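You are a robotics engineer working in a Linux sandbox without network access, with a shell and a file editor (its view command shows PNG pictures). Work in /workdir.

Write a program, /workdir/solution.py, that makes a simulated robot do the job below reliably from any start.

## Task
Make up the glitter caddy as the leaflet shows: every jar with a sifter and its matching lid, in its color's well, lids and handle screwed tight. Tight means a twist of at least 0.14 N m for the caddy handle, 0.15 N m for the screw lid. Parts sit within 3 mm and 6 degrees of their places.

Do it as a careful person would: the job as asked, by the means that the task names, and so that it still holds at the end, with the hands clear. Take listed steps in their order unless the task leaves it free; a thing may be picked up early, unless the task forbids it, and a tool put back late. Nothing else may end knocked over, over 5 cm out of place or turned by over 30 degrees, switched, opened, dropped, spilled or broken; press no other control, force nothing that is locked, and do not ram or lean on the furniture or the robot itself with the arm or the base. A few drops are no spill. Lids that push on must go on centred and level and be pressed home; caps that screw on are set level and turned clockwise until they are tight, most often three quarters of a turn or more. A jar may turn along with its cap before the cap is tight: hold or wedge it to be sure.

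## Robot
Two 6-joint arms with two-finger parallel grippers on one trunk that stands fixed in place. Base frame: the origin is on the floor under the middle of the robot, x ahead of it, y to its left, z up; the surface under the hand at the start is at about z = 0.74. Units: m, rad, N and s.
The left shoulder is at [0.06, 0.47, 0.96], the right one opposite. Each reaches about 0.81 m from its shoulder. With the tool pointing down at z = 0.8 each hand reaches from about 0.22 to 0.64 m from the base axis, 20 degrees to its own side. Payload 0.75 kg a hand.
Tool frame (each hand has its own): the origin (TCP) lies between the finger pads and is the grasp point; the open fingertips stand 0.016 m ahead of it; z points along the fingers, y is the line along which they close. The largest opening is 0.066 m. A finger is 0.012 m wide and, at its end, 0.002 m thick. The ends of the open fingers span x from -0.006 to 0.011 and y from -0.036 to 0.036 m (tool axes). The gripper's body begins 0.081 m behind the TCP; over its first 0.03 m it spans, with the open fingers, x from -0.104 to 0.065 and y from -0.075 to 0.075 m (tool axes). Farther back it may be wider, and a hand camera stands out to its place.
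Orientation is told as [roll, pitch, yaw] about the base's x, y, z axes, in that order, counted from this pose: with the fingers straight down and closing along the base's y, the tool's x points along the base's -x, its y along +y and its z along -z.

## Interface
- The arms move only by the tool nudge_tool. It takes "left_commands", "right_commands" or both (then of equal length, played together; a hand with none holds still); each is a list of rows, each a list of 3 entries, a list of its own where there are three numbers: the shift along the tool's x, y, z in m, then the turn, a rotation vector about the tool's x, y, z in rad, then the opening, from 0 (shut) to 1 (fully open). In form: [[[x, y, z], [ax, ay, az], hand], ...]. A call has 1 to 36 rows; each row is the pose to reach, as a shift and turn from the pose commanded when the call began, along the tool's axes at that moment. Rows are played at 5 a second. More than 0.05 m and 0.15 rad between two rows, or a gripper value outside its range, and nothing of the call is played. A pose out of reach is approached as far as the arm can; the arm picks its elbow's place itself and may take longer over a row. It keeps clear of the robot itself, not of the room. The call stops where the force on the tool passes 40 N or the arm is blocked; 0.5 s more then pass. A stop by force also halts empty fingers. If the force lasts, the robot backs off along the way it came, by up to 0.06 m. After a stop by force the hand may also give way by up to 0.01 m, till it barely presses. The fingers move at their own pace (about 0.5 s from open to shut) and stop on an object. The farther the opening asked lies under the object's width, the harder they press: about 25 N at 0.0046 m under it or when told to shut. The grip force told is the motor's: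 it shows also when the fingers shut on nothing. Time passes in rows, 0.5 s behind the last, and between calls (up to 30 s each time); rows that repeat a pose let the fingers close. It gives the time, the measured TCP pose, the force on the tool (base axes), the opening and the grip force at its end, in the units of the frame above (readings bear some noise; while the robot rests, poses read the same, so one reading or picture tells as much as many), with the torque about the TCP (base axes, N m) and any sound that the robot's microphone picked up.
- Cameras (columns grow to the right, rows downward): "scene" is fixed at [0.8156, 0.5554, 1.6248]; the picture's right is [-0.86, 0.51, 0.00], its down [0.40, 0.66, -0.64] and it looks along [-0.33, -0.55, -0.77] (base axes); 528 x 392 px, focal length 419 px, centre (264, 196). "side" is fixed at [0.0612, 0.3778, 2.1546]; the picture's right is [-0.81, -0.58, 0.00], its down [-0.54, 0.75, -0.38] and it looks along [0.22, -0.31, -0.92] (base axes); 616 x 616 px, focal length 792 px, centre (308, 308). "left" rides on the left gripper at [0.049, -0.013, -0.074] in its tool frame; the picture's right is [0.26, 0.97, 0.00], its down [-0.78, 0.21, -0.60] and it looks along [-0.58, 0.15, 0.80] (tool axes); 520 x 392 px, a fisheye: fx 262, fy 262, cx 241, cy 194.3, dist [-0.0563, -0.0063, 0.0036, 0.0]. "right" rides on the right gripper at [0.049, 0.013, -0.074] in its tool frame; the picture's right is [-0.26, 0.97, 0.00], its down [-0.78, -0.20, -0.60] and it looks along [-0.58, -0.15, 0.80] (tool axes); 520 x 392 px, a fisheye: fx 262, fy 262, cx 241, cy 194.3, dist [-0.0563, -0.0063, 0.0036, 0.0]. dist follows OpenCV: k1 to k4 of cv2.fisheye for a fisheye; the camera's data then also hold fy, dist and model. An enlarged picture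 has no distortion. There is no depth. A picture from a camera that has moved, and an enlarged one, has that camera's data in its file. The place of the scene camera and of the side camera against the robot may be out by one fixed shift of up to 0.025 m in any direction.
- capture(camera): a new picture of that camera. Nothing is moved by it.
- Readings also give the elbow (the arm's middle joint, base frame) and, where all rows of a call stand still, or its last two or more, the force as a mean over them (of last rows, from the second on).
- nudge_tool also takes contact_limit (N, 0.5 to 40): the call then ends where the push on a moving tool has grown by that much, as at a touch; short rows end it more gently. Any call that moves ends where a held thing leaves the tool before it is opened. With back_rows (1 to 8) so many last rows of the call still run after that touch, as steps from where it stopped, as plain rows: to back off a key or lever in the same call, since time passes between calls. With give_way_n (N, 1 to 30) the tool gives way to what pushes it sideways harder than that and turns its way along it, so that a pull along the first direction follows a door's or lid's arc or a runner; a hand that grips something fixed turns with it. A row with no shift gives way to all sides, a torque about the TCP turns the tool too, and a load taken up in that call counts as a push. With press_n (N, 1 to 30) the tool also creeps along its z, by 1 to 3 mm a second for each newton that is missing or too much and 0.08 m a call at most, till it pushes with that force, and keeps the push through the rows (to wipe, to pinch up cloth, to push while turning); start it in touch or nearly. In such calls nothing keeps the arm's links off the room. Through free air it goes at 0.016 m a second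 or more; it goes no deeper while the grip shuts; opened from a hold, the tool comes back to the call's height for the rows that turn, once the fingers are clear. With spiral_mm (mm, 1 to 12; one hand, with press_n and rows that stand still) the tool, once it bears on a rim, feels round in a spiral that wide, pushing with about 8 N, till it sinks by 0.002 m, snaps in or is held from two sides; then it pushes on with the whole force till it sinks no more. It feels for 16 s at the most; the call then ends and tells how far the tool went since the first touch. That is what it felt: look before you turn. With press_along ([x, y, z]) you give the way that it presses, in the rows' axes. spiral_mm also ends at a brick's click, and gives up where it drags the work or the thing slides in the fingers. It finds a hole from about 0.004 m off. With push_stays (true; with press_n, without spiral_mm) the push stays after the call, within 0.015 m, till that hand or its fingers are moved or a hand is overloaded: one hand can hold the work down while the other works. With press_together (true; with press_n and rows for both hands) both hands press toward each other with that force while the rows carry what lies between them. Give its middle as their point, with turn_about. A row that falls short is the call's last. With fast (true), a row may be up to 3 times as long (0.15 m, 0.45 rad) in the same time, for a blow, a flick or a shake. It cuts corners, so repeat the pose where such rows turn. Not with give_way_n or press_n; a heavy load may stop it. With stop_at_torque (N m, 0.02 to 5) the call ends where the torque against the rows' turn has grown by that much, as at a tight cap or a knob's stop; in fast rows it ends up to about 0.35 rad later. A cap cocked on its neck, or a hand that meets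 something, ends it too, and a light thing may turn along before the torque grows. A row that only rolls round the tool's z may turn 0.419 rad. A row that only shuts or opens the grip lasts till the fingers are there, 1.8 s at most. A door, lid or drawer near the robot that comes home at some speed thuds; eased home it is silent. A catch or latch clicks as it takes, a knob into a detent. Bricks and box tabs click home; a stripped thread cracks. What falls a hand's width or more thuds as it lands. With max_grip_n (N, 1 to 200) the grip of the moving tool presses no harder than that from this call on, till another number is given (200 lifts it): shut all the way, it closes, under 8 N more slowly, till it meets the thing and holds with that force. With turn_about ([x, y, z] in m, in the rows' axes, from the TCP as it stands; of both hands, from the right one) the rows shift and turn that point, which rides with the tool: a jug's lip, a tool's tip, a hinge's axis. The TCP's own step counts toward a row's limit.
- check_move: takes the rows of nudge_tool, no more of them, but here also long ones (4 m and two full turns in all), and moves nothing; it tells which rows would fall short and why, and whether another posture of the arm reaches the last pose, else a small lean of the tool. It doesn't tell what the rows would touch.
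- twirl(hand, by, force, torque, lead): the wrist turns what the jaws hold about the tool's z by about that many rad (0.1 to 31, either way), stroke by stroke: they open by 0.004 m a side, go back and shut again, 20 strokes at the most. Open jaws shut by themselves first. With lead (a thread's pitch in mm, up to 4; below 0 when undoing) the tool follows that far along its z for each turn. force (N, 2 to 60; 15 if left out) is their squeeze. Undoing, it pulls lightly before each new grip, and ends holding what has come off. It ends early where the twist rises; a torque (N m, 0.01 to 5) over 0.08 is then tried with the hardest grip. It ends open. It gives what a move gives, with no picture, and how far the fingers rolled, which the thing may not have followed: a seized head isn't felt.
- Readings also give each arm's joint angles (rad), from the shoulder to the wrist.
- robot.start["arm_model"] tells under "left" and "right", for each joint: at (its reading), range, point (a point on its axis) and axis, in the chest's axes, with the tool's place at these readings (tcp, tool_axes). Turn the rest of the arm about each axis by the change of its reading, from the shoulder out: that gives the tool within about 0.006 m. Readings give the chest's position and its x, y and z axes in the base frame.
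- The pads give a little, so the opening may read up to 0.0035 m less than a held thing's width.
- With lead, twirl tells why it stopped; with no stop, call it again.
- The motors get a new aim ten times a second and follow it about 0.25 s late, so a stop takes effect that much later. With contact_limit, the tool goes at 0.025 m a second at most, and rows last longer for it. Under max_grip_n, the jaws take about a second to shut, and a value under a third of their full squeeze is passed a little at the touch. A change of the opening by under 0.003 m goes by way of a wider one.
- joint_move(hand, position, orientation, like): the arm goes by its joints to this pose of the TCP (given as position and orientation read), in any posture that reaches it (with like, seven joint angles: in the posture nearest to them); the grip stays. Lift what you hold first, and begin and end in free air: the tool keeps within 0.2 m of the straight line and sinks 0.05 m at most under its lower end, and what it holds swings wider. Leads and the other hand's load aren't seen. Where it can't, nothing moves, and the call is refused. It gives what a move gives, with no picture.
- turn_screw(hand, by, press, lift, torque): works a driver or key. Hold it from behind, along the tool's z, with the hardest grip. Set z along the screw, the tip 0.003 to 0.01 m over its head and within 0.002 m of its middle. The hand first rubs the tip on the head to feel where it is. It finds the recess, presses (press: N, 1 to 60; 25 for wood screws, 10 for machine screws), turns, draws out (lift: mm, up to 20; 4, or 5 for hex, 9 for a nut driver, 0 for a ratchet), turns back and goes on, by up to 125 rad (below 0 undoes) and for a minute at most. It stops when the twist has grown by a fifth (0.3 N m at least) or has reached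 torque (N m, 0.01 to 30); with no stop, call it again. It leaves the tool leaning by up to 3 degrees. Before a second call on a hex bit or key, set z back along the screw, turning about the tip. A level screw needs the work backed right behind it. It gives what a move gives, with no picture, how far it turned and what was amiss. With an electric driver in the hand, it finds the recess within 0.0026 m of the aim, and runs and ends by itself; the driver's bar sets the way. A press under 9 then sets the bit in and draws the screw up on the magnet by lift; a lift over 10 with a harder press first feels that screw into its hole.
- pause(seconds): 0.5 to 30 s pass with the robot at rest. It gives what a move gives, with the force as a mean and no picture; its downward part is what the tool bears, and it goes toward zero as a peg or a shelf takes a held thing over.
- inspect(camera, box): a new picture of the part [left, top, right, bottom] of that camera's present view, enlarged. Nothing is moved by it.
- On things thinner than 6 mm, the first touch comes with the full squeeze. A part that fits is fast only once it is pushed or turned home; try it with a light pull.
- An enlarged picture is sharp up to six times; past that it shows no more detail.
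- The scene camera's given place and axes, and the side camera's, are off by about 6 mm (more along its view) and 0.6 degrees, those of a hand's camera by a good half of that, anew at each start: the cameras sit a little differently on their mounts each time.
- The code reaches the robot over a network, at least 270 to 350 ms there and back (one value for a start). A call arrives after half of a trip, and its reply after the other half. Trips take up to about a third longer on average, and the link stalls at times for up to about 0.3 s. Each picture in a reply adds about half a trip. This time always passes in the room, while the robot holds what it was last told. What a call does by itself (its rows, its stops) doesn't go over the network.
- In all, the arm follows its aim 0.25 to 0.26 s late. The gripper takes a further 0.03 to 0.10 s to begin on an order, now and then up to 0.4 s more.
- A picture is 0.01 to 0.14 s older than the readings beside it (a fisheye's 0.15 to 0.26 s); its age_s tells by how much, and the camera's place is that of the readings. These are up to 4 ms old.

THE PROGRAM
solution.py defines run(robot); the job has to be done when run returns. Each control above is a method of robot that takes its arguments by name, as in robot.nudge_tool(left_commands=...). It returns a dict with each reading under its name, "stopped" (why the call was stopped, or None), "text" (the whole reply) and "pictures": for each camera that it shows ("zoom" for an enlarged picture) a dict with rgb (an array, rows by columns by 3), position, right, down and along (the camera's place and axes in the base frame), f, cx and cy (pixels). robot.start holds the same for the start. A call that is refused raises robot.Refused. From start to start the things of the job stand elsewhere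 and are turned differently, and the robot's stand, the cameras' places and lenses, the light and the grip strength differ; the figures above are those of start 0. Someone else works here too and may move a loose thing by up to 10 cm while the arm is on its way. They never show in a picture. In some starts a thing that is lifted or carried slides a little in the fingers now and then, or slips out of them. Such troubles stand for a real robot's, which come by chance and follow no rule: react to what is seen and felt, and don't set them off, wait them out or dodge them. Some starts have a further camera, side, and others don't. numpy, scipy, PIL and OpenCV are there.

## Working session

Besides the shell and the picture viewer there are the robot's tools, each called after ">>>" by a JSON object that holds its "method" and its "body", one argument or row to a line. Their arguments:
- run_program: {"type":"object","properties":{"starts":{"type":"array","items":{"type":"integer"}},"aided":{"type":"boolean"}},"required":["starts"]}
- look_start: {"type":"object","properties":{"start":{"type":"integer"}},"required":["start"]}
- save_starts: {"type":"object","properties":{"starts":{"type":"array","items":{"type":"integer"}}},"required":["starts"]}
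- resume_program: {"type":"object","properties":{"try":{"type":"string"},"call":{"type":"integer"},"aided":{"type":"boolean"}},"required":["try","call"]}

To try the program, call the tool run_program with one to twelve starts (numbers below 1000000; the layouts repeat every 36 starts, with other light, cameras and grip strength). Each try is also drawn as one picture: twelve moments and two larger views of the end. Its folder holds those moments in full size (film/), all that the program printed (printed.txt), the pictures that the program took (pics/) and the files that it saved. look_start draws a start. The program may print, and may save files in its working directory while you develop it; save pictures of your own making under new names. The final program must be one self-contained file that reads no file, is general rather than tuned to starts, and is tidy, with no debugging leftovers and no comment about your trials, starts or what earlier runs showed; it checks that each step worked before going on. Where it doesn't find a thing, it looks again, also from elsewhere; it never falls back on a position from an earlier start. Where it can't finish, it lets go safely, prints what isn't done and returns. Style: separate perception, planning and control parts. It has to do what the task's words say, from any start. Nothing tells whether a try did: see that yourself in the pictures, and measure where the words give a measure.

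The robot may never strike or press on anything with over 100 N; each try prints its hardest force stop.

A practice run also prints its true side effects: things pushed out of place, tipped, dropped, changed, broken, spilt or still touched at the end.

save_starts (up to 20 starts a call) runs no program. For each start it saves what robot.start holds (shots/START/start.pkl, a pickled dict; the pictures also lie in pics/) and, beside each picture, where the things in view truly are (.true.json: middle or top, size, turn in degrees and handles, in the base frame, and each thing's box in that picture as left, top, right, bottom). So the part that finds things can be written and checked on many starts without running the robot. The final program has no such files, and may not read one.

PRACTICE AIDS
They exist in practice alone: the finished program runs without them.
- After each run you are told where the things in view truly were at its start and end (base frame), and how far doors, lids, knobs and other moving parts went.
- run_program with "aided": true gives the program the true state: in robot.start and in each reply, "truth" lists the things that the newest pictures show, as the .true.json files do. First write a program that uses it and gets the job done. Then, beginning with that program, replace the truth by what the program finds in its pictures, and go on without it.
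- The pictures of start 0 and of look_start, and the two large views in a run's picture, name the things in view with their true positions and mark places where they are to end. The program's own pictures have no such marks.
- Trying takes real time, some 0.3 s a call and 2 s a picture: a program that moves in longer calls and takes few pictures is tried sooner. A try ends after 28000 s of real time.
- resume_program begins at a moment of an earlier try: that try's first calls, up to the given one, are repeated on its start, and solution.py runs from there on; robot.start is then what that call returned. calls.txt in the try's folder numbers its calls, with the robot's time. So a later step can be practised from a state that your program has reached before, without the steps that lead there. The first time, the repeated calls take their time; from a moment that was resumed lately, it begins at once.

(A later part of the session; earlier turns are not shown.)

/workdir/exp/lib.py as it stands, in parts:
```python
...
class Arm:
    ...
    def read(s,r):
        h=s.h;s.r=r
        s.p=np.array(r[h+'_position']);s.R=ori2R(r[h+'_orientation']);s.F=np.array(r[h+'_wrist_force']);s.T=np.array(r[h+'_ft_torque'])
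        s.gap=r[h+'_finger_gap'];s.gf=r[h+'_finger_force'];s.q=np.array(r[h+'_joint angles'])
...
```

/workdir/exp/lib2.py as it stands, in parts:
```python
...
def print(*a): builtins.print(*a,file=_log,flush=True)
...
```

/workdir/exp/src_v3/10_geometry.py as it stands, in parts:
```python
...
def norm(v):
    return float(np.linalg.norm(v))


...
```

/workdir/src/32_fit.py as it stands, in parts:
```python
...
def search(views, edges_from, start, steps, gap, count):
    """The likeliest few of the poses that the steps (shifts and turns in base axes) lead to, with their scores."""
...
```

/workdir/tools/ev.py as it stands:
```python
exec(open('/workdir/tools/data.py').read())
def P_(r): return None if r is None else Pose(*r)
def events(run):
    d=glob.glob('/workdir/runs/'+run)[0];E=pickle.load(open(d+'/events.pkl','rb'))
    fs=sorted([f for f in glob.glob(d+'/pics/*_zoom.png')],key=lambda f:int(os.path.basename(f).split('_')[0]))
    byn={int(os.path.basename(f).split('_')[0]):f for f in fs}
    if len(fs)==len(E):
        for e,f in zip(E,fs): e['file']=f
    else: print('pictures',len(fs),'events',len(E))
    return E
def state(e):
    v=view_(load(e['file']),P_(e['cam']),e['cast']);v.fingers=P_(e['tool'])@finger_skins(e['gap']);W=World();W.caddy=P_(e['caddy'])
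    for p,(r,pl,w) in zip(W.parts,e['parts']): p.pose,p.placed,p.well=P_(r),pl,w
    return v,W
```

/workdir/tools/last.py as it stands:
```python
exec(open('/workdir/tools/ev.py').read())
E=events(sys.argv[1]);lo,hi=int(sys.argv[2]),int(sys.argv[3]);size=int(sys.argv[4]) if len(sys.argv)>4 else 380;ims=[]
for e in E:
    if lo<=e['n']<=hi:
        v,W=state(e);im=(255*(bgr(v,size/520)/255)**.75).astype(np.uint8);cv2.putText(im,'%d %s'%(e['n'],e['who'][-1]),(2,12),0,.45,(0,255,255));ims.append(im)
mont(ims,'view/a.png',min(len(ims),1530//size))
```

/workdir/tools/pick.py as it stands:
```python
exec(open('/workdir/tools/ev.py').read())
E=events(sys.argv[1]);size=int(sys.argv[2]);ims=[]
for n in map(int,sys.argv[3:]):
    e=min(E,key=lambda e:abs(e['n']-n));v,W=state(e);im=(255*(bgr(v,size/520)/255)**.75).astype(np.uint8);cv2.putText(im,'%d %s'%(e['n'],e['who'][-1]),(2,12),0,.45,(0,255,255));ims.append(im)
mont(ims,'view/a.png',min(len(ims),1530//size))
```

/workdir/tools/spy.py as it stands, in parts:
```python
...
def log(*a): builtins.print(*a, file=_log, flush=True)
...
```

```bash
cd /workdir && sed -n '/PICK t1275/,/PICK t1513/p' runs/034_start33/log.txt | grep -v "loose\|zoom\|look" | cut -c1-175
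```

```text
PICK t1275 brown handle [ 654.8 -356.3  792.5] ax[36.5  0.6] right cost 0.5/3.9 slant 80 gap 51 [ 552. -276.  804.] ax[0. 0.]
  #676 nudge r 9  t1279 [ 634.9 -318.3  871.6] q6 1.27 F [-1 -1  2] Tz -0.22 gap 66.0/0  
 spot sup 0.77 vis 0.87 [ 653.8 -356.2  792.4] ax[36.6  0.5] TRUE d[ 0.4 -0.5  1.6] tilt 37 yaw -111.0
  #678 nudge r 4  t1281 [ 649.2 -333.6  853.9] q6 1.26 F [-10  -3   2] Tz -0.23 gap 51.1/0  
  #679 nudge r 4  t1283 [ 667.8 -346.2  839.4] q6 1.23 F [-10  -4   1] Tz -0.27 gap 51.1/0  
 lined [-5.3  4.7  6.8]
  #680 nudge r 4  t1285 [ 673.  -350.5  831.5] q6 1.24 F [-10  -4   3] Tz -0.24 gap 51.1/0  
  #681 nudge r 2  t1286 [ 673.9 -350.7  831.8] q6 1.24 F [-6 -2  2] Tz -0.15 gap 32.2/33  
  #682 nudge r 6  t1288 [ 672.1 -352.8  885.7] q6 1.12 F [ 0  0 -5] Tz 0.20 gap 32.2/34  
 hold sup 0.71 vis 0.79 grip pt [-1.4 -0.1  9.9] ax [80.9  0.1] [ 653.3 -358.1  847.5] ax[6.1 0.1 7.9] TRUE d[-1.1  0.4  1.5] tilt 37 yaw -110.0
  #684 nudge r 24  t1295 [ 258.5  236.9 1042.7] q6 -0.35 F [0 1 1] Tz 0.06 gap 32.2/33  
  #685 nudge r 14  t1299 [-38.7 311.4 934.1] q6 -2.22 F [ 1 -5 16] Tz -0.10 gap 32.2/33  
 hold sup 0.79 vis 0.50 grip pt [-1.1 -0.3 10.8] ax [90.   0.1] [-39.8 318.1 892.5] ax[-1.9  5.5] TRUE d[ 0.4  0.5 -3.5] tilt 5 yaw 21.0
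  #687 nudge r 13  t1303 [279.4 276.2 932.2] q6 -2.38 F [-2 -6  2] Tz -0.18 gap 30.6/28  
 hold sup 0.13 vis 0.59 grip pt [-1.1 -0.3 10.8] ax [90.   0.1] [280.8 288.7 892.3] ax[-1.3 -2.7] TRUE d[-18.8   4.3   9.7] tilt 26 yaw 11.0
  #689 nudge r 7  t1306 [400.3 213.6 948.6] q6 -2.15 F [ 7 10 -6] Tz -0.21 gap 30.4/28  
 hold sup 0.17 vis 0.59 grip pt [-1.1 -0.3 10.8] ax [90.   0.1] [402.5 226.9 908.8] ax[-2.8 -3.7] TRUE d[-18.9   3.4   9.2] tilt 25 yaw 11.0
  #691 nudge r 30  t1313 [ 551.5 -287.   853.3] q6 -2.41 F [-9  1  4] Tz -0.25 gap 30.4/26  
  #692 nudge r 5  t1315 [ 550.9 -287.1  841.6] q6 -2.42 F [-9  0  5] Tz -0.21 gap 30.4/27  
  #693 nudge r 2  t1317 [ 550.9 -287.1  841.5] q6 -2.43 F [-1  0  2] Tz 0.05 gap 43.2/0  
  #694 nudge r 6  t1319 [ 550.7 -286.5  896.5] q6 -2.34 F [ 5  1 -5] Tz -0.24 gap 43.2/0  
SETBACK #695 the handle isn't where it was sup 0.12 vis 0.48
  #696 nudge r 14  t1323 [ 508.8 -358.1  943.3] q6 -1.15 F [10  2  1] Tz 0.05 gap 66.0/0  
  #698 nudge r 9  t1326 [ 542.  -271.9  965.7] q6 -0.02 F [-14  -6  -4] Tz -0.02 gap 66.0/0  
  #700 nudge r 9  t1329 [ 470.8 -232.3  944.1] q6 1.09 F [10  6  0] Tz -0.08 gap 66.0/0  
ROUND brown handle None 
  #702 nudge r 16  t1337 [ 347.   -98.4 1076.3] q6 -0.63 F [ -7 -10  -5] Tz -0.03 gap 66.0/0  
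  #703 nudge r 2  t1338 [ 343.5  -96.  1076.2] q6 -0.67 F [-3 -4 -4] Tz -0.02 gap 66.0/0  
  #705 nudge r 8  t1341 [ 331.5 -290.3 1080.9] q6 -0.64 F [6 5 5] Tz 0.04 gap 66.0/0  
  #707 nudge r 8  t1344 [ 317.4 -486.9 1082.2] q6 -0.63 F [ 5 -1  3] Tz -0.02 gap 66.0/0  
  #709 nudge r 8  t1347 [ 543.3 -515.5 1071.6] q6 -0.72 F [-9  2 -4] Tz -0.05 gap 66.0/0  
  #711 nudge r 7  t1350 [ 553.8 -338.4 1065.7] q6 -0.74 F [-14  -3  -7] Tz -0.04 gap 66.0/0  
  #713 nudge r 7  t1353 [ 527.6 -154.  1054.1] q6 -0.41 F [-2 -1  1] Tz 0.05 gap 66.0/0  
  #715 nudge r 12  t1356 [ 362.  -469.6 1018.3] q6 -0.04 F [6 0 3] Tz -0.02 gap 66.0/0  
  #716 nudge l 6  t1358 [ 332.6  406.6 1080.8] q6 -0.68 F [ 1  0 -4] Tz 0.02 gap 65.5/0  
  #718 nudge l 8  t1362 [ 548.6  369.1 1067.7] q6 -0.75 F [-12   4  -6] Tz -0.01 gap 65.5/0  
  #720 nudge l 8  t1364 [ 505.6  179.9 1063. ] q6 -0.40 F [-11   9  -7] Tz 0.03 gap 65.5/0  
  #722 nudge l 8  t1368 [ 318.   167.2 1083. ] q6 -0.67 F [ 7 -8  4] Tz 0.02 gap 65.5/0  
STOCK brown handle [ 594.8 -180.   758.5] ax[9.9 1.4 0.1] TRUE d[-0.6 -0.3 -1.5] tilt 91 yaw -81.0
  #724 nudge l 11  t1375 [ 360.8  471.7 1016. ] q6 0.02 F [6 0 2] Tz 0.03 gap 65.5/0  
  #725 nudge r 12  t1378 [ 607.7 -246.8  930. ] q6 -1.00 F [-15  -6  -2] Tz -0.04 gap 66.0/0  
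  #727 nudge r 9  t1381 [ 594.  -191.8  910. ] q6 -0.03 F [-15  -7  -2] Tz 0.03 gap 66.0/0  
  #729 nudge r 9  t1384 [ 557.1 -141.7  926.7] q6 0.99 F [12 10  1] Tz 0.01 gap 66.0/0  
ROUND brown handle [ 595.3 -179.9  758.3] ax[9.9 1.3 0.3] TRUE d[-1.1 -0.5 -1.3] tilt 91 yaw -81.0
PICK t1384 brown handle [ 595.3 -179.9  758.3] ax[9.9 1.3 0.3] right cost 8.4/14.7 slant 115 gap 51 [ 525.  -216.   764.7] ax[-4.8  8.8 -0. ]
  #731 nudge r 9  t1391 [ 605.2 -199.1  822.6] q6 0.23 F [2 0 3] Tz 0.06 gap 66.0/0  
 spot sup 0.77 vis 0.66 [ 594.4 -180.1  756.8] ax[9.9 1.3 0.1] TRUE d[-0.2 -0.2  0.2] tilt 91 yaw -81.0
  #733 nudge r 4  t1393 [ 614.5 -188.8  794.1] q6 0.22 F [-10  -5   2] Tz -0.08 gap 51.1/0  
  #734 nudge r 4  t1395 [ 624.4 -181.5  769.6] q6 0.24 F [-11  -5   2] Tz -0.08 gap 51.1/0  
  #735 nudge r 3  t1396 [ 630.1 -178.9  771.6] q6 0.24 F [-7 -4  3] Tz 0.02 gap 51.1/0  
 lined [-1.9 -1.5  5.7]
  #736 nudge r 3  t1398 [ 631.9 -177.1  764. ] q6 0.24 F [-9 -5  3] Tz -0.01 gap 51.1/0  
  #737 nudge r 2  t1399 [ 632.1 -177.   763.9] q6 0.24 F [-9 -4  2] Tz 0.03 gap 32.2/33  
  #738 nudge r 6  t1401 [ 629.  -178.7  818.5] q6 0.26 F [ 5  2 -5] Tz 0.01 gap 32.2/33  
 hold sup 0.71 vis 0.58 grip pt [-0.8  0.1  9.3] ax [115.9  -0.3] [ 592.1 -181.   812.7] ax[ 9.9  1.3 -0.2] TRUE d[ 0.2 -0.3  1.3] tilt 91 yaw -79.0
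  #740 nudge r 28  t1408 [ 539.2 -224.7  818.8] q6 -1.91 F [1 1 3] Tz 0.12 gap 32.2/32  
 hold sup 0.82 vis 0.45 grip pt [-1.1  0.   9.7] ax [116.4  -0.4] [ 556.9 -257.2  811.1] ax[-4.8  8.8 -0.2] TRUE d[ 0.2 -0.5  0.9] tilt 91 yaw 43.0
  #742 nudge r 6  t1411 [ 507.  -184.5  785.4] q6 -1.91 F [2 0 2] Tz 0.18 gap 32.2/33  
  #743 nudge r 5  t1413 [ 506.7 -183.4  772.2] q6 -1.92 F [-9 -5  6] Tz 0.13 gap 32.2/33  
  #744 nudge r 2  t1415 [ 506.4 -183.4  772.3] q6 -1.92 F [-5 -1  0] Tz -0.13 gap 43.0/0  
  #745 nudge r 6  t1417 [ 504.9 -185.2  829. ] q6 -1.86 F [ 0  0 -4] Tz -0.11 gap 43.0/0  
 spot sup 0.87 vis 0.57 [ 525.2 -215.   762.9] ax[-4.7  8.8 -0. ] TRUE d[ 0.4 -1.1 -0.9] tilt 86 yaw 3.0
  #747 nudge r 8  t1420 [ 489.8 -237.1  907. ] q6 -1.11 F [11  4  0] Tz 0.03 gap 66.0/0  
  #749 nudge r 10  t1424 [ 505.  -174.5  928.4] q6 -0.03 F [7 5 3] Tz 0.02 gap 66.0/0  
  #751 nudge r 9  t1427 [ 446.7 -161.8  907.8] q6 1.05 F [ 8  8 -1] Tz -0.08 gap 66.0/0  
ROUND brown handle [ 525.9 -216.3  760.8] ax[-4.7  8.8  0.9] TRUE d[-0.3  0.2  1.2] tilt 86 yaw 3.0
PICK t1427 brown handle [ 525.9 -216.3  760.8] ax[-4.7  8.8  0.9] right cost 0.1/3.0 slant 65 gap 51 [ 525. -216.  804.] ax[0. 0.]
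  #753 nudge r 15  t1434 [ 481.  -160.1  846.5] q6 -0.80 F [-8 -7  0] Tz 0.02 gap 66.0/0  
  #754 nudge r 5  t1435 [ 487.4 -160.9  832.8] q6 -1.18 F [-8 -8  1] Tz -0.01 gap 66.0/0  
 spot sup 0.86 vis 0.96 [ 526.1 -216.4  760.9] ax[-4.7  8.8  0.9] TRUE d[-0.5  0.3  1.1] tilt 86 yaw 3.0
  #756 nudge r 4  t1438 [ 495.6 -167.1  809.2] q6 -1.18 F [2 2 2] Tz -0.10 gap 51.1/0  
  #757 nudge r 4  t1439 [ 501.2 -176.2  781.8] q6 -1.16 F [2 1 2] Tz -0.12 gap 51.1/0  
  #758 nudge r 2  t1440 [ 499.6 -176.7  776.2] q6 -1.16 F [-9 -7  2] Tz 0.07 gap 51.1/0  
  #759 nudge r 2  t1442 [ 502.3 -176.9  777.2] q6 -1.16 F [-9 -7  2] Tz 0.11 gap 51.1/0  
  #760 nudge r 3  t1443 [ 504.8 -175.2  775.8] q6 -1.17 F [-4 -3  2] Tz -0.11 gap 51.1/0  
  #761 nudge r 4  t1445 [ 503.  -176.6  773.4] q6 -1.17 F [ 4  4 -4] Tz 0.13 gap 51.1/0  
 lined [-0.9  0.3 -0.6]
  #762 nudge r 2  t1446 [ 503.5 -177.   773.7] q6 -1.17 F [ 9  9 -3] Tz -0.07 gap 51.1/0  
  #763 nudge r 2  t1448 [ 503.6 -177.   773.8] q6 -1.17 F [ 7  6 -1] Tz -0.07 gap 32.2/33  
  #764 nudge r 6  t1450 [ 501.6 -179.4  828.9] q6 -1.21 F [ 0  1 -4] Tz 0.08 gap 32.2/33  
 hold sup 0.89 vis 0.60 grip pt [ 0.5  0.2 10. ] ax [64.8  0.3] [ 523.9 -219.4  815.9] ax[-4.7  8.8  0.9] TRUE d[-0.2  0.3  1.1] tilt 86 yaw 3.0
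  #766 nudge r 19  t1454 [ 540.5 -494.6  896.3] q6 -2.00 F [-8  3  0] Tz -0.07 gap 32.2/33 stopped in row 16 (right hand): the force on the tool passed its limit at 40 N (the 
SETBACK #767 stopped in row 16 (right hand): the force on the tool passed its limit at 40 N (the readings are from after the stop); the commanded pose is now the measured one 
  #768 joint r 0  t1457 [ 540.6 -494.7  896.3] q6 -2.00 F [ 1 -1 -1] Tz 0.04 gap 32.2/33  
  #769 nudge r 4  t1459 [ 540.6 -494.6  915.8] q6 -1.97 F [11 -3 -4] Tz -0.03 gap 32.2/33  
 hold sup 0.77 vis 0.82 grip pt [-0.3  0.1  9.9] ax [65.4  0.1] [ 532.  -503.1  870.3] ax[ 6.7 20.8] TRUE d[-1.2  0.   1.7] tilt 22 yaw -55.0
  #771 nudge r 14  t1462 [ 522.6 -488.8  926.9] q6 -2.07 F [-10   5   0] Tz 0.06 gap 32.2/33 stopped in row 5 (right hand): the arm was blocked; the commanded pose is now the 
SETBACK #772 stopped in row 5 (right hand): the arm was blocked; the commanded pose is now the measured one sup 0.77 vis 0.82
  #773 joint r 0  t1465 [ 524.3 -489.   926.9] q6 -2.07 F [-4  1 -2] Tz -0.09 gap 32.2/34  
  #774 nudge r 4  t1466 [ 523.7 -489.3  944.7] q6 -2.03 F [ 0  1 -5] Tz -0.14 gap 32.2/33  
 hold sup 0.76 vis 0.84 grip pt [-0.4  0.  10.4] ax [65.7  0.1] [ 516.7 -494.7  898.9] ax[ 4.5 17.8] TRUE d[-1.  -0.5  1.1] tilt 19 yaw -54.0
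  #776 nudge r 19  t1472 [ 507.4 -319.6 1005.6] q6 0.05 F [-15  -5  -5] Tz 0.08 gap 32.2/33  
  #777 nudge r 15  t1476 [ 440.7 -171.9 1060.6] q6 1.81 F [ -6 -10  -4] Tz 0.18 gap 32.2/33  
  #778 nudge r 8  t1478 [ 406.1 -142.8  874.6] q6 2.32 F [5 9 0] Tz -0.17 gap 0.0/24 stopped in row 8 (right hand): the held thing left the tool; the commanded pose is now the
SETBACK #779 the handle slipped out of the fingers sup 0.76 vis 0.84
  #780 joint r 0  t1481 [ 406.2 -142.9  874.8] q6 2.32 F [-1 -1  0] Tz 0.05 gap 0.0/24  
  #781 nudge r 2  t1483 [ 405.5 -142.7  874.2] q6 2.32 F [ 5  7 -2] Tz -0.14 gap 17.9/0  
  #782 nudge r 6  t1485 [ 414.  -138.6  927.8] q6 2.22 F [ 2  5 -4] Tz -0.11 gap 17.9/0  
  #783 nudge r 15  t1489 [ 384.  -100.1  945.1] q6 0.58 F [10 13  1] Tz -0.06 gap 65.8/0  
  #784 nudge r 7  t1491 [363.4 -79.7 965. ] q6 -0.02 F [7 9 1] Tz 0.00 gap 65.8/0  
 caddy sup 0.83 vis 1.00 step [-0.  -0.6  0.  -0.1] TRUE d[0.3 0.3 2.2 0.4]
  #786 nudge r 8  t1494 [ 395.9 -243.7  943.5] q6 -1.20 F [8 5 0] Tz 0.09 gap 65.8/0  
  #788 nudge r 10  t1498 [ 413.1 -136.9  966.1] q6 -0.02 F [-10  -9  -3] Tz 0.01 gap 65.8/0  
  #790 nudge r 10  t1501 [ 316.9 -138.8  943.9] q6 1.15 F [5 7 0] Tz -0.07 gap 65.8/0  
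ROUND brown handle [ 467.6 -261.   763. ] ax[-1.1 -9.9  0.2] TRUE d[ 0.6  0.2 -1. ] tilt 86 yaw -2.0
  #792 nudge r 12  t1506 [ 438.1 -357.2  913.1] q6 -1.19 F [ 7  2 -1] Tz 0.07 gap 65.8/0  
  #794 nudge r 10  t1510 [ 477.5 -293.3  922. ] q6 -0.03 F [-10  -4   0] Tz -0.06 gap 65.8/0  
  #796 nudge r 10  t1513 [ 409.3 -276.3  908.6] q6 1.14 F [8 4 0] Tz -0.05 gap 65.8/0  
ROUND brown handle [ 468.  -261.2  761. ] ax[-1.3 -9.9  0.9] TRUE d[0.1 0.5 1. ] tilt 86 yaw -2.0
PICK t1513 brown handle [ 468.  -261.2  761. ] ax[-1.3 -9.9  0.9] right cost 0.5/2.7 slant 38 gap 51 [ 468. -261.  804.] ax[0. 0.]
```

```bash
cd /workdir && sed -n '/#745 /,/#805 /p' runs/034_start5/log.txt | grep -v "zoom\|look" | cut -c1-190; python tools/pick.py 034_start5 420 759 792 796 798 800 790
```

```text
  #745 nudge r 2  t1492 [413.7 -98.6 877.4] q6 2.19 F [5 5 1] Tz -0.01 gap 43.0/0  
  #746 nudge r 12  t1495 [413.8 -98.8 877. ] q6 -2.59 F [4 3 0] Tz -0.02 gap 43.0/0  
 measure handle sup 0.73 vis 0.78 [-0.4  0.3  3. ] ax[-0.   0.2] TRUE d[ 0.8 -0.2 -0.3] tilt 0 yaw -14.0
  #748 nudge r 3  t1497 [ 411.9 -101.6  883.1] q6 -2.60 F [ 0  0 -5] Tz 0.02 gap 43.0/0  
  #749 nudge r 3  t1498 [414.8 -98.9 886.9] q6 -2.60 F [ 6  6 -3] Tz 0.01 gap 43.0/0  
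  #750 nudge r 4  t1500 [414.2 -99.7 884.8] q6 -2.60 F [1 1 3] Tz -0.04 gap 43.0/0  
 lined [0.7 0.  5.5]
  #751 nudge r 3  t1502 [414.6 -99.3 879.6] q6 -2.60 F [0 0 3] Tz 0.02 gap 43.0/0  
  #752 nudge r 2  t1503 [414.6 -99.4 879.4] q6 -2.60 F [-1  0  7] Tz 0.03 gap 32.1/33  
  #753 nudge r 36 {'press': 4.0, 'stop_': 0.12} t1513 [412.8 -98.5 878.2] q6 1.66 F [-1  0 -1] Tz -0.14 gap 32.1/33 stopped in row 33 (right hand): the torque grew by the amount asked; the c
  #754 joint r 0  t1514 [412.8 -98.5 878.2] q6 1.66 F [5 6 3] Tz 0.00 gap 32.1/33  
  #755 nudge r 36 {'press': 8.0, 'stop_': np.float64(0.2)} t1520 [413.1 -98.1 877.9] q6 1.80 F [-2 -3 -2] Tz -0.06 gap 32.1/33 stopped in row 15 (right hand): the torque grew by the amount a
  #756 joint r 0  t1521 [413.1 -98.1 877.9] q6 1.80 F [4 5 2] Tz 0.04 gap 32.1/33  
  #757 nudge r 2  t1522 [413.5 -97.7 877.8] q6 1.80 F [5 5 1] Tz 0.00 gap 43.2/0  
  #758 nudge r 6  t1524 [411.8 -99.4 932.4] q6 1.80 F [ 0  1 -4] Tz 0.04 gap 43.2/0  
 caddy sup 0.86 vis 0.88 step [ 0.3  1.   0.  -0.2] TRUE d[ 0.1 -0.2  1.7 -0.1]
 measure handle sup 0.73 vis 1.00 [-0.   0.2  2.9] ax[-0.3  0.3] TRUE d[ 1.   0.  -1.2] tilt 0 yaw 95.0
SETBACK #759 the handle doesn't sit in its place sup 0.73 vis 1.00
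  #760 nudge r 16  t1529 [ 396.9 -106.5  967.5] q6 0.02 F [-3 -4 -3] Tz 0.02 gap 66.0/0  
 caddy sup 0.78 vis 1.00 step [-0.6 -0.2  0.  -0. ] TRUE d[ 0.7 -0.   1.7 -0.1]
  #762 nudge r 9  t1533 [ 408.8 -192.5  942.2] q6 -1.12 F [8 5 0] Tz 0.05 gap 66.0/0  
  #764 nudge r 10  t1536 [408.1 -92.2 966.4] q6 0.02 F [-12 -12  -3] Tz 0.06 gap 66.0/0  
  #766 nudge r 9  t1539 [320.4 -90.7 942.2] q6 1.14 F [5 9 0] Tz -0.07 gap 66.0/0  
  # loose brown handle 0.30 vis 1.0 [672.4 589.7 783. ] ax[-6.2 -5.1  5.9]
  # loose brown handle 0.28 vis 1.8 [699.1 -27.3 795.6] ax[0. 0.]
  # loose brown handle 0.28 vis 0.9 [386.3   4.4 763.9] ax[6.7 7.4 0.2]
  # loose brown handle 0.71 vis 3.0 [414.3 -98.9 826.5] ax[0. 0.]
  # loose brown handle 0.71 vis 3.0 [414.3 -98.9 826.5] ax[0. 0.]
  # loose brown handle 0.31 vis 3.0 [ 461.6 -103.1  777.9] ax[10.  -0.6  0.4]
ROUND brown handle [414.3 -98.9 826.5] ax[0. 0.] TRUE d[ 1.1 -0.  -0.5] tilt 0 yaw 95.0
  #768 nudge r 14  t1552 [ 409.9 -163.2 1011.9] q6 -1.01 F [-1  0 -4] Tz -0.05 gap 66.0/0  
  #770 nudge r 9  t1556 [ 404.5 -103.4 1025.9] q6 0.01 F [-6 -7 -3] Tz 0.03 gap 66.0/0  
  #772 nudge r 9  t1559 [ 352.4  -94.3 1011.8] q6 1.02 F [ 6 10  2] Tz -0.03 gap 66.0/0  
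  # loose brown handle 0.37 vis 1.8 [777.1 -25.6 793.6] ax[-26.4 -17.4]
  # loose brown handle 0.44 vis 0.7 [746.9  96.2 782.8] ax[-6.2 -4.9  6.1]
  # loose brown handle 0.33 vis 1.9 [741.7 -56.9 793.5] ax[-26.7  13.7]
  # loose brown handle 0.70 vis 3.0 [414.4 -99.  826.1] ax[0. 0.]
  # loose brown handle 0.70 vis 3.0 [414.4 -99.  826.1] ax[0. 0.]
  # loose brown handle 0.27 vis 3.0 [444.1 -84.3 777.6] ax[ 6.8 -7.4  0.1]
  # loose brown handle 0.27 vis 3.0 [435.7 -81.  793.5] ax[-5.4  8.4  0.3]
ROUND brown handle [414.4 -99.  826.1] ax[0. 0.] TRUE d[ 1.   0.1 -0.1] tilt 0 yaw 95.0
  #774 nudge r 15  t1578 [385.9 -96.1 959.3] q6 -1.03 F [-6 -8 -2] Tz -0.01 gap 66.0/0  
  #775 nudge r 13  t1582 [ 413.  -100.5  920.3] q6 -2.59 F [-8 -8 -1] Tz -0.02 gap 66.0/0  
 measure handle sup 0.81 vis 0.97 [ 0.1 -0.5  2.9] ax[0.  0.2] TRUE d[ 1.5  0.8 -1.2] tilt 0 yaw 95.0
  #777 nudge r 3  t1584 [413.8 -99.9 914.8] q6 -2.59 F [1 1 3] Tz 0.00 gap 51.0/0  
  #778 nudge r 4  t1585 [ 414.5 -100.2  887.8] q6 -2.59 F [2 1 2] Tz -0.02 gap 51.0/0  
 lined [ 0.5 -0.5  8.6]
  #779 nudge r 4  t1587 [414.1 -99.5 879. ] q6 -2.59 F [1 2 4] Tz -0.04 gap 51.0/0  
  #780 nudge r 2  t1588 [413.6 -99.2 878.3] q6 -2.59 F [ 0 -1  6] Tz 0.02 gap 32.1/33  
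  #781 nudge r 36 {'press': 4.0, 'stop_': 0.12} t1590 [413.8 -99.1 878.3] q6 -2.54 F [0 0 2] Tz -0.23 gap 32.1/33 stopped in row 5 (right hand): the torque grew by the amount asked; the comm
  #782 joint r 0  t1592 [413.8 -99.1 878.3] q6 -2.54 F [6 5 5] Tz -0.05 gap 32.1/33  
  #783 nudge r 36 {'press': 8.0, 'stop_': np.float64(0.2)} t1594 [413.8 -99.  878.2] q6 -2.51 F [-2 -2  1] Tz 0.03 gap 32.1/33 stopped in row 8 (right hand): the torque grew by the amount as
  #784 joint r 0  t1595 [413.7 -99.  878.2] q6 -2.51 F [ 0 -1 -1] Tz 0.02 gap 32.1/33  
  #785 nudge r 2  t1597 [413.3 -99.5 878.4] q6 -2.51 F [-2 -2 -1] Tz 0.00 gap 43.2/0  
  #786 nudge r 6  t1599 [ 412.  -101.4  934.8] q6 -2.52 F [ 0  0 -4] Tz 0.00 gap 43.2/0  
 caddy sup 0.84 vis 0.94 step [ 0.2 -0.3  0.   0. ] TRUE d[ 0.5  0.3  1.7 -0.2]
 measure handle sup 0.79 vis 0.98 [-0.1 -0.1  2.5] ax[0.  0.3] TRUE d[ 1.4  0.7 -0.7] tilt 0 yaw 91.0
  #788 nudge r 15  t1603 [ 399.8 -105.9  957.7] q6 -0.51 F [ 2  3 -4] Tz -0.01 gap 66.0/0  
  #789 nudge r 6  t1606 [ 396.3 -106.7  968.4] q6 0.01 F [-3 -3 -4] Tz 0.05 gap 66.0/0  
 caddy sup 0.87 vis 1.00 step [-0.3  0.4  0.  -0. ] TRUE d[ 0.8 -0.1  1.7 -0.1]
  #791 nudge r 3  t1608 [ 401.1 -104.5  986.3] q6 0.01 F [-8 -9 -4] Tz 0.03 gap 66.0/0  
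 caddy sup 0.88 vis 1.00 step [ 0.3 -0.2  0.   0. ] TRUE d[ 0.4  0.1  1.7 -0.2]
 measure lid sup 0.82 vis 1.00 [ 2.   1.5 -0.3] ax[-0.1 -0.4] TRUE d[-0.4 -0.   2. ] tilt 0 yaw -132.0
 measure lid sup 0.84 vis 1.00 [ 0.9  2.4 -0.7] ax[ 1.1 -0.1] TRUE d[ 0.  -0.5  2.4] tilt 0 yaw 127.0
 measure lid sup 0.75 vis 0.98 [ 0.7  3.7 -4.3] ax[ 0.6 -3.6] TRUE d[ 0.8 -3.3  6. ] tilt 0 yaw 154.0
SETBACK #792 the lid for the blue well isn't where it was sup 0.49 vis 1.00
  #793 nudge r 3  t1610 [ 398.6 -106.1  964.3] q6 0.01 F [11 12  2] Tz 0.01 gap 66.0/0  
 caddy sup 0.87 vis 1.00 step [-0.4  0.3  0.   0. ] TRUE d[ 0.8 -0.2  1.7 -0.2]
  #795 nudge r 9  t1614 [ 408.4 -194.   942.8] q6 -1.13 F [ 7  5 -1] Tz 0.03 gap 66.0/0  
  #797 nudge r 10  t1617 [408.3 -92.7 966.1] q6 0.01 F [ -9 -11  -4] Tz -0.01 gap 66.0/0  
  #799 nudge r 9  t1621 [321.2 -90.8 942.9] q6 1.14 F [6 9 0] Tz -0.02 gap 66.0/0  
  # loose blue lid 0.35 vis 2.0 [690.  -45.6 760.5] ax[-32.1  -0.1]
  # loose blue lid 0.54 vis 1.0 [ 706.6 -204.9  764.6] ax[3.4 7.  6.3]
  # loose blue lid 0.81 vis 2.9 [ 360.  -128.6  811.5] ax[0. 0.]
  # loose blue lid 0.81 vis 2.9 [ 360.  -128.6  811.5] ax[0. 0.]
ROUND blue lid None 
  #801 nudge r 14  t1626 [ 341.5  -82.5 1082. ] q6 -0.62 F [ -7 -11  -7] Tz -0.03 gap 66.0/0  
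  #803 nudge r 8  t1629 [ 329.6 -292.4 1080.7] q6 -0.61 F [6 5 4] Tz -0.03 gap 66.0/0  
  #805 nudge r 8  t1632 [ 315.6 -487.3 1080.8] q6 -0.59 F [7 1 2] Tz 0.00 gap 66.0/0  
```

View /workdir/view/a.png

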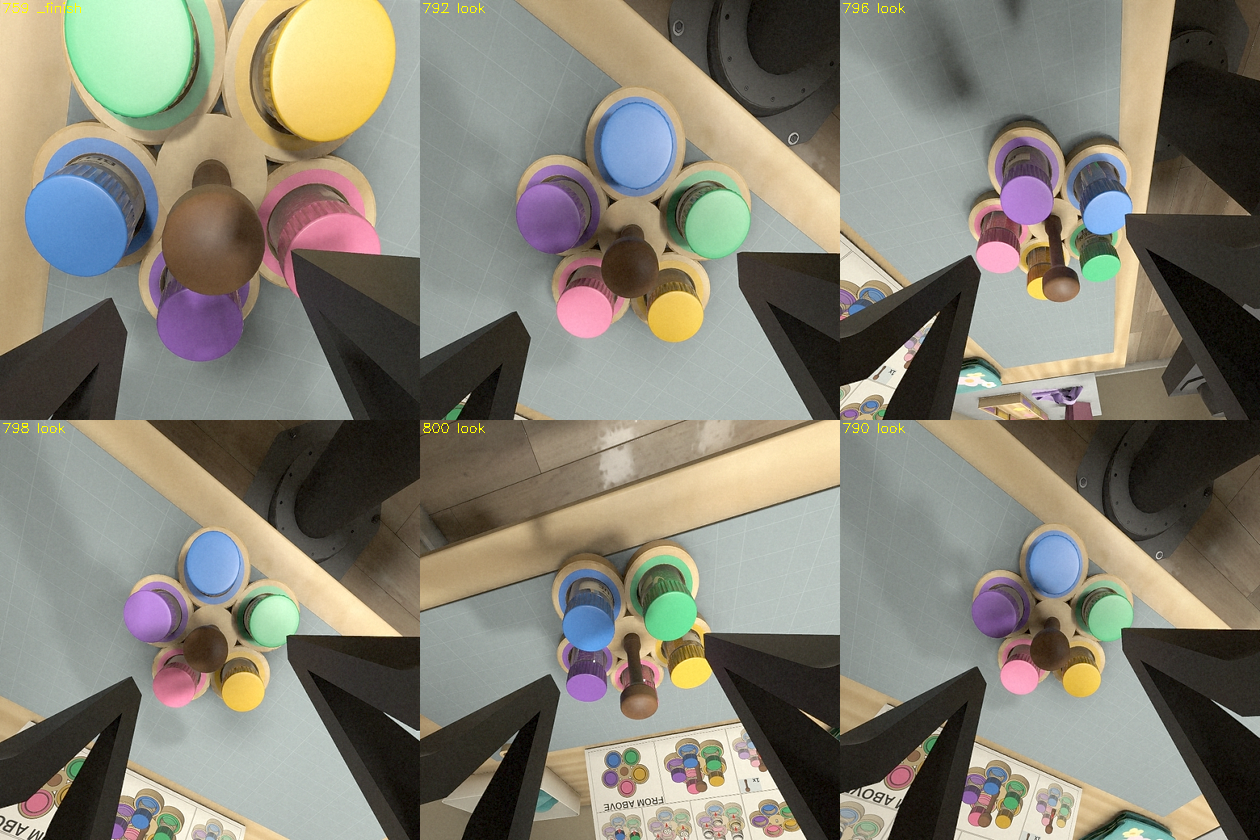

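```bash
cd /workdir && cat > tools/zstat.py <<'EOF'
import re,glob,sys,numpy as np
np.set_printoptions(precision=1,suppress=True,linewidth=200)
def vec(s): return [float(x) for x in s.split()]
for run in sorted(sum([glob.glob('/workdir/runs/%s_*'%r) for r in sys.argv[1:]],[])):
    try: L=open(run+'/log.txt').read().split('\n')
    except: continue
    out={};cur=''
    for i,l in enumerate(L):
        if l.startswith('CAL'): print(run[14:],l[:260])
        if l.startswith('PICK'): cur=l.split()[3]+(' L' if ' left ' in l else ' R')
        m=re.search(r'TRUE d\[(.*?)\]',l)
        if not m: continue
        if l.startswith(' measure') and ('_finish' in L[i-2] or '_accept' in L[i-2]): out.setdefault('fin '+cur,[]).append([vec(re.search(r'\[(.*?)\]',l).group(1))[2]]+vec(m.group(1)))
        elif l.startswith(' spot'): out.setdefault('spot '+cur,[]).append([0]+vec(m.group(1)))
    for k,v in sorted(out.items()): v=np.array(v);print('   %-16s'%k,len(v),np.median(v,0),v.std(0))
EOF
python tools/zstat.py 034
```

```text
034_start0 CAL [533.9 -42.7 770.1] ax[0. 0.] misses [0.2 0.4 0.7 0.4 0.3 0.4 0.2 0.3 0.3 0.2 0.4 0.1] [-0.3 -0.1 -0.1  3.1 -1.8 -1.3  0.8 -0.4 -2.4 -0.1  0.1  0. ] [ 0.2  0.1 -0.3  1.3  1.2  1.9  0.1  4.4 -1.6  0.   0.   0. ]
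   fin jar L        3 [-0.5 -1.2  0.3  0.4] [0.8 0.3 0.6 0.8]
   fin jar R        2 [ 1.1 -0.8 -0.3 -1.1] [0.1 0.1 0.  0. ]
   fin lid R        4 [ 1.   0.7 -0.8 -1.1] [0.3 0.2 0.3 0.3]
   fin sifter L     1 [ 2.   0.5 -0.2 -2. ] [0. 0. 0. 0.]
   fin sifter R     4 [ 0.7  0.   0.  -0.8] [0.4 0.4 0.3 0.4]
   spot handle R    1 [ 0.   0.6  1.7 -1.3] [0. 0. 0. 0.]
   spot jar L       7 [ 0.  -0.2  0.2 -1.8] [0.  0.4 0.4 0.3]
   spot jar R       2 [ 0.  -1.1 -1.4 -2. ] [0.  0.2 0.2 0.1]
   spot lid R       6 [ 0.   0.6 -0.2 -1.7] [0.  0.2 0.5 0.1]
   spot sifter L    3 [ 0.   0.8  0.5 -2.4] [0.  0.7 1.  1.1]
   spot sifter R    6 [ 0.   0.6 -0.1 -2.5] [0.  0.4 0.4 0.6]
034_start13 CAL [528.  -46.6 768.8] ax[0. 0.] misses [0.2 0.4 0.3 0.2 0.3 0.5 0.3 0.3 0.2 0.2 0.1 0.2] [  0.    0.1  -0.4   1.    0.3  -2.7  -1.7  -1.7 -11.8  -0.3  -0.3  -0.2] [ 0.6 -0.3  0.5 -0.5  0.5  3.2 -0.3 -0.  -0.8 -0.   0.4  0.3]
   fin jar L        2 [ 1.9 -0.4  0.6 -0.7] [0.7 0.4 0.  0.7]
   fin jar R        3 [ 1.2 -0.7 -0.4  0. ] [0.4 0.4 0.2 0.4]
   fin lid R        1 [0.9 0.  0.6 0.3] [0. 0. 0. 0.]
   fin sifter R     5 [ 1.9  0.1  0.2 -0.7] [0.6 0.4 0.4 0.6]
   spot jar L       8 [ 0.  -0.1  0.3 -0.2] [0.  0.4 0.4 0.6]
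   spot jar R       3 [ 0.  -0.3  0.   0.8] [0.  0.4 0.5 0.3]
   spot lid R       2 [ 0.  -0.4  0.3 -0.8] [0.  0.4 0.1 0.8]
   spot sifter L    4 [ 0.   0.9 -0.4 -1.1] [0.  0.5 0.1 0.7]
   spot sifter R    9 [ 0.   0.4  0.7 -0.8] [0.  0.6 0.7 0.5]
034_start33 CAL [481.9   4.7 767.8] ax[0. 0.] misses [0.8 0.4 0.4 0.4 0.5 0.1 0.3 0.6 0.2 0.2 0.2 0.2] [ 0.9 -0.1  0.3 -0.8 -2.7  2.   1.7  0.1  3.2  0.2 -0.  -0. ] [-0.3  0.4 -0.5  2.2  1.2 -0.4  1.2 -1.2  3.9  0.1 -0.2 -0.2]
   fin handle R     1 [ 2.1 -0.5  0.9  0.1] [0. 0. 0. 0.]
   fin jar L        4 [ 0.1  0.9 -0.3  2. ] [0.3 0.2 0.4 0.3]
   fin jar R        1 [ 1.  -0.1  0.   1.2] [0. 0. 0. 0.]
   fin lid R        4 [ 1.6  0.5 -0.5  0.6] [0.3 0.3 0.3 0.3]
   fin sifter L     1 [ 0.1  1.2 -0.8  2.1] [0. 0. 0. 0.]
   fin sifter R     4 [0.6 0.1 0.2 1.6] [0.7 0.3 0.4 0.7]
   spot handle R    7 [ 0.   0.2 -0.2  0.2] [0.  0.5 0.5 1. ]
   spot jar L       6 [ 0.  -0.9 -0.7  0.6] [0.  1.1 0.8 0.4]
   spot jar R       1 [ 0.   0.6  0.  -0.1] [0. 0. 0. 0.]
   spot lid R       5 [0.  0.3 0.3 1. ] [0.  0.2 0.4 0.7]
   spot sifter L    1 [ 0.   1.8 -1.  -0.9] [0. 0. 0. 0.]
   spot sifter R    10 [0.  0.6 0.3 0.7] [ 0.   2.2  1.8 12.8]
034_start5 CAL [525.9 -50.6 768.3] ax[0. 0.] misses [0.7 0.3 0.2 0.3 0.4 0.2 0.4 0.4 0.4 0.2 0.2 0.2] [-0.8 -0.2  0.1  2.1  1.7  0.   1.   2.6  4.7  0.   0.1  0. ] [-1.2  0.2  0.1  2.8 -0.2  0.9  3.9 -0.9  3.2 -0.1 -0.1 -0.1]
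   fin handle R     2 [ 2.7  1.2  0.3 -0.9] [0.2 0.2 0.3 0.2]
   fin jar L        4 [ 1.1  0.  -0.2  0.6] [0.2 0.3 0.2 0.2]
   fin jar R        1 [ 1.5  0.3 -0.8  0.2] [0. 0. 0. 0.]
   fin lid R        4 [1.3 0.9 0.3 0.4] [0.1 0.4 0.4 0.1]
   fin sifter L     1 [ 1.9  0.9 -0.7 -0.2] [0. 0. 0. 0.]
   fin sifter R     4 [ 0.6  0.6 -0.3  1.1] [0.1 0.3 0.3 0.1]
   spot handle R    1 [ 0.   0.  -0.6  0.3] [0. 0. 0. 0.]
   spot jar L       6 [ 0.  -0.1  0.2  0.6] [0.  0.3 0.4 0.4]
   spot jar R       1 [ 0.   0.8 -0.8  0.5] [0. 0. 0. 0.]
   spot lid R       10 [ 0.   0.4 -0.2 -0.2] [0.  0.5 0.5 0.9]
   spot sifter L    1 [ 0.  -0.5 -0.1 -0.5] [0. 0. 0. 0.]
   spot sifter R    8 [ 0.   0.9 -0.1  0.3] [0.  0.4 0.3 0.6]
```

```bash
cd /workdir && sed -n '/#492 /,/#520 /p' runs/034_start13/log.txt | grep -v "zoom\|look" | cut -c1-190; python tools/last.py 034_start13 496 515 420
```

```text
  #492 nudge r 36 {'press': 4.0, 'stop_': 0.12} t933 [ 478.2 -114.6  820.5] q6 2.38 F [-1  0  7] Tz 0.02 gap 43.3/22  
  #493 joint r 0  t934 [ 478.2 -114.6  820.5] q6 2.38 F [5 5 2] Tz -0.02 gap 43.3/22  
  #494 nudge r 2  t936 [ 478.1 -114.6  820.5] q6 2.38 F [6 4 0] Tz 0.02 gap 56.3/0  
  #495 nudge r 13  t939 [ 478.  -115.3  819.5] q6 -2.55 F [ 8  5 -1] Tz 0.03 gap 56.3/0  
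 measure lid sup 0.76 vis 0.84 [-0.1  1.6  3.2] ax[-0.7 -0.2] TRUE d[0.3 0.9 0. ] tilt 0 yaw -137.0
  #497 nudge r 4  t942 [ 476.  -117.3  829.3] q6 -2.55 F [ 5  4 -4] Tz 0.00 gap 56.3/0  
  #498 nudge r 2  t943 [ 477.2 -115.   832.8] q6 -2.55 F [12 10 -2] Tz -0.01 gap 56.3/0  
 lined [0.  0.6 7.9]
  #499 nudge r 5  t945 [ 477.8 -115.3  824.8] q6 -2.55 F [-4 -4  1] Tz -0.05 gap 56.3/0  
  #500 nudge r 2  t946 [ 478.4 -115.3  824.7] q6 -2.55 F [-5 -5  3] Tz 0.02 gap 44.5/22  
  #501 nudge r 36 {'press': 4.0, 'stop_': 0.12} t956 [ 479.2 -114.7  821.9] q6 2.22 F [-1 -1  5] Tz 0.10 gap 44.4/21  
  #502 joint r 0  t957 [ 479.2 -114.6  821.9] q6 2.23 F [3 2 1] Tz -0.07 gap 44.4/22  
  #503 nudge r 19 {'press': 17.12, 'stop_': np.float64(0.2)} t964 [ 481.7 -108.1  805.3] q6 2.68 F [-3 -1 20] Tz 0.13 gap 41.8/21  
  #504 joint r 0  t965 [ 481.7 -108.2  805.5] q6 2.69 F [1 1 2] Tz -0.04 gap 41.8/20  
  #505 nudge r 2  t966 [ 481.7 -108.3  805.6] q6 2.68 F [ 2  1 -2] Tz -0.02 gap 55.8/0  
  #506 nudge r 14  t970 [ 481.9 -108.3  805.7] q6 -2.55 F [-2 -1 -1] Tz 0.01 gap 55.8/0  
SETBACK #507 the lid for the pink well isn't where it was sup 0.34 vis 0.76
  #508 nudge r 16  t975 [ 427.2 -109.7  927.6] q6 -0.62 F [ 8  8 -1] Tz -0.01 gap 65.8/0  
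  #509 nudge r 7  t978 [ 405.4 -113.7  955.8] q6 0.06 F [ 4  5 -1] Tz 0.01 gap 65.8/0  
 caddy sup 0.84 vis 1.00 step [4.  1.7 0.  1.9] TRUE d[ 0.5 -0.   1.2  0.1]
  #511 nudge r 9  t981 [ 467.5 -188.   938.8] q6 -1.01 F [9 6 1] Tz 0.04 gap 65.8/0  
  #513 nudge r 9  t984 [ 460.3 -114.4  954.5] q6 0.07 F [-11 -10  -3] Tz 0.02 gap 65.8/0  
  #515 nudge r 9  t988 [402.9 -91.  938.4] q6 1.13 F [ 5  5 -1] Tz 0.02 gap 65.8/0  
  # loose pink lid 0.81 vis 3.0 [ 483.2 -112.6  811.9] ax[0. 0.]
  # loose pink lid 0.52 vis 3.0 [ 447.1 -174.7  773.9] ax[ 33.4 -12.1]
  # loose pink lid 0.28 vis 3.0 [488.7 -67.6 764.4] ax[0. 0.]
  # loose pink lid 0.63 vis 3.0 [ 439.5 -172.8  774.1] ax[-30.8   2.4]
  # loose pink lid 0.81 vis 3.0 [ 483.2 -112.6  812. ] ax[0. 0.]
ROUND pink lid None 
  #517 nudge r 15  t1008 [ 340.3  -89.  1072. ] q6 -0.57 F [-1 -2 -4] Tz -0.04 gap 65.8/0  
  #519 nudge r 8  t1012 [ 331.6 -281.6 1072.1] q6 -0.53 F [6 5 4] Tz 0.02 gap 65.8/0  
```

View /workdir/view/a.png

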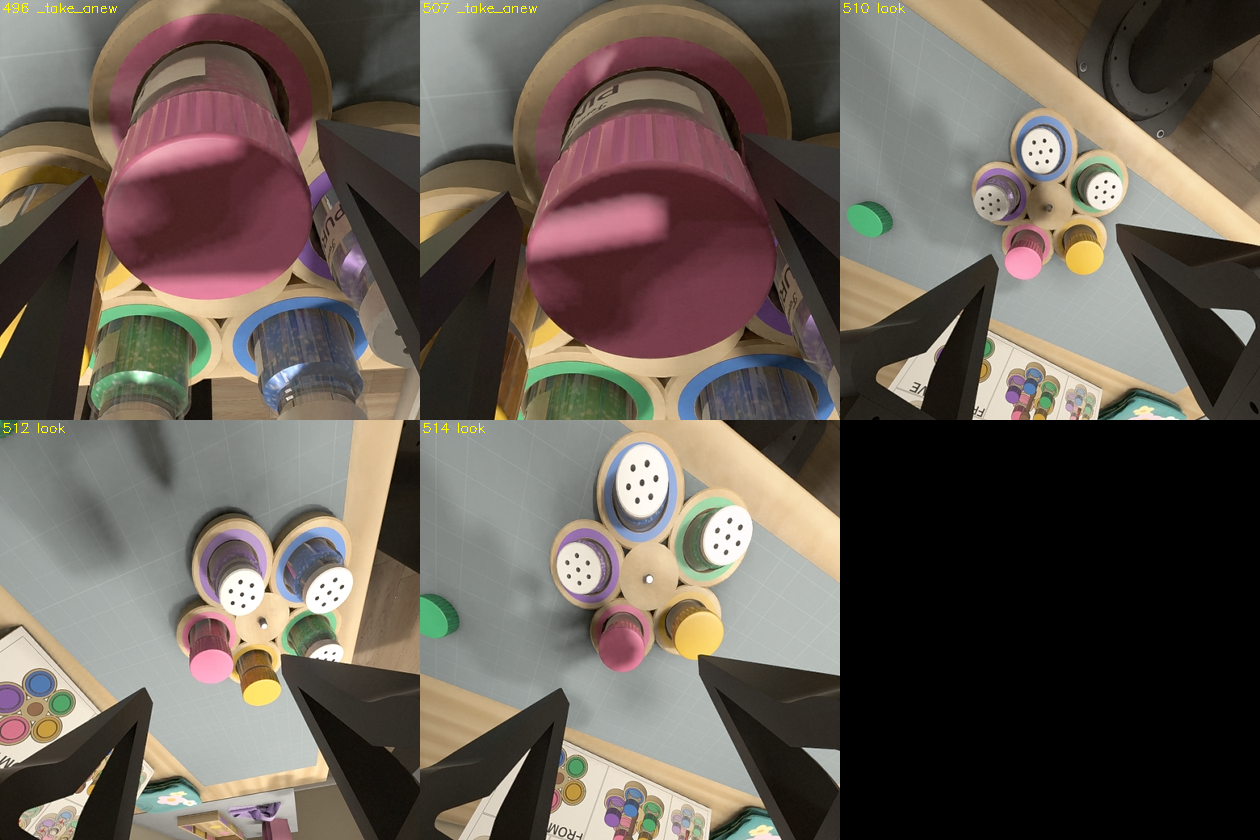

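```bash
cd /workdir && cat > tools/twstat.py <<'EOF'
import re,glob,sys,numpy as np
def vec(s): return np.array([float(x) for x in s.split()])
for run in sorted(sum([glob.glob('/workdir/runs/%s_*'%r) for r in sys.argv[1:]],[])):
    try: L=open(run+'/log.txt').read().replace('np.float64(','').split('\n')
    except: continue
    out='';prev=None
    for l in L:
        if l.startswith(' inserted') and out[-1:]!='|': out+=' |'
        m=re.search(r' t\d+ \[(.*?)\]',l)
        if not l.startswith('  #') or not m: continue
        p=vec(m.group(1));q=re.search(r"'press': ([\d.]+)\)?, 'stop_': ([\d.]+)",l)
        if q:
            r=re.search(r'stopped in row (\d+).*(torque|force)',l);g=re.search(r'gap [\d.]+/(\d+)',l).group(1)
            if float(q.group(1))>5: out+=' [p%.0f g%s T%s %s dz%.0f dxy%.0f]'%(float(q.group(1)),g,q.group(2)[1:],'r'+r.group(1)+r.group(2)[0]*(r.group(2)=='force') if r else 'NO',(p-prev)[2],np.linalg.norm((p-prev)[:2]))
            else: out+=' s'+(r.group(1) if r else '')
        prev=p
    print(run[14:],out)
EOF
python tools/twstat.py 034
```

```text
034_start0  | s s [p19 g24 T.2 r13 dz-3 dxy4] | s s [p20 g25 T.2 NO dz-6 dxy8] s [p20 g22 T.2 NO dz-10 dxy7] s [p20 g24 T.18 r8 dz-0 dxy2] | s s [p20 g25 T.2 r7 dz-1 dxy2] | s s [p20 g21 T.2 NO dz-9 dxy6] s [p20 g25 T.2 r10 dz-1 dxy2] | s s [p20 g24 T.2 NO dz-5 dxy4] s [p20 g25 T.2 r11 dz-0 dxy3]
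034_start13  | s s [p18 g22 T.2 r11 dz-1 dxy4] | s s [p17 g21 T.2 NO dz-17 dxy7]
034_start33  | s s [p21 g33 T.2 r11 dz-0 dxy1] | s s [p21 g33 T.2 r11 dz-1 dxy2] | s s [p21 g33 T.2 r7 dz-1 dxy0] | s s [p21 g33 T.2 r10 dz-1 dxy4] | s s [p21 g29 T.2 NO dz-6 dxy6] s [p21 g33 T.2 r7 dz-1 dxy2] | s s s s34 [p8 g33 T.2 r12 dz-0 dxy0]
034_start5  | s s [p21 g33 T.2 NO dz-2 dxy7] s6 [p21 g33 T.2 r10 dz-1 dxy6] | s s [p21 g33 T.2 r8 dz-0 dxy3] | s s [p21 g29 T.2 NO dz-10 dxy7] s [p21 g32 T.2 NO dz-8 dxy7] s [p21 g33 T.18 r7 dz-0 dxy3] | s s [p21 g30 T.2 NO dz-10 dxy7] s [p21 g29 T.2 NO dz-9 dxy6] s [p21 g31 T.18 r14 dz-7 dxy3] | s s [p21 g31 T.2 NO dz-10 dxy5] s [p21 g33 T.2 r11 dz-6 dxy4] | s s s s33 [p8 g33 T.2 r15 dz-0 dxy1] s5 [p8 g33 T.2 r8 dz-0 dxy0]
```

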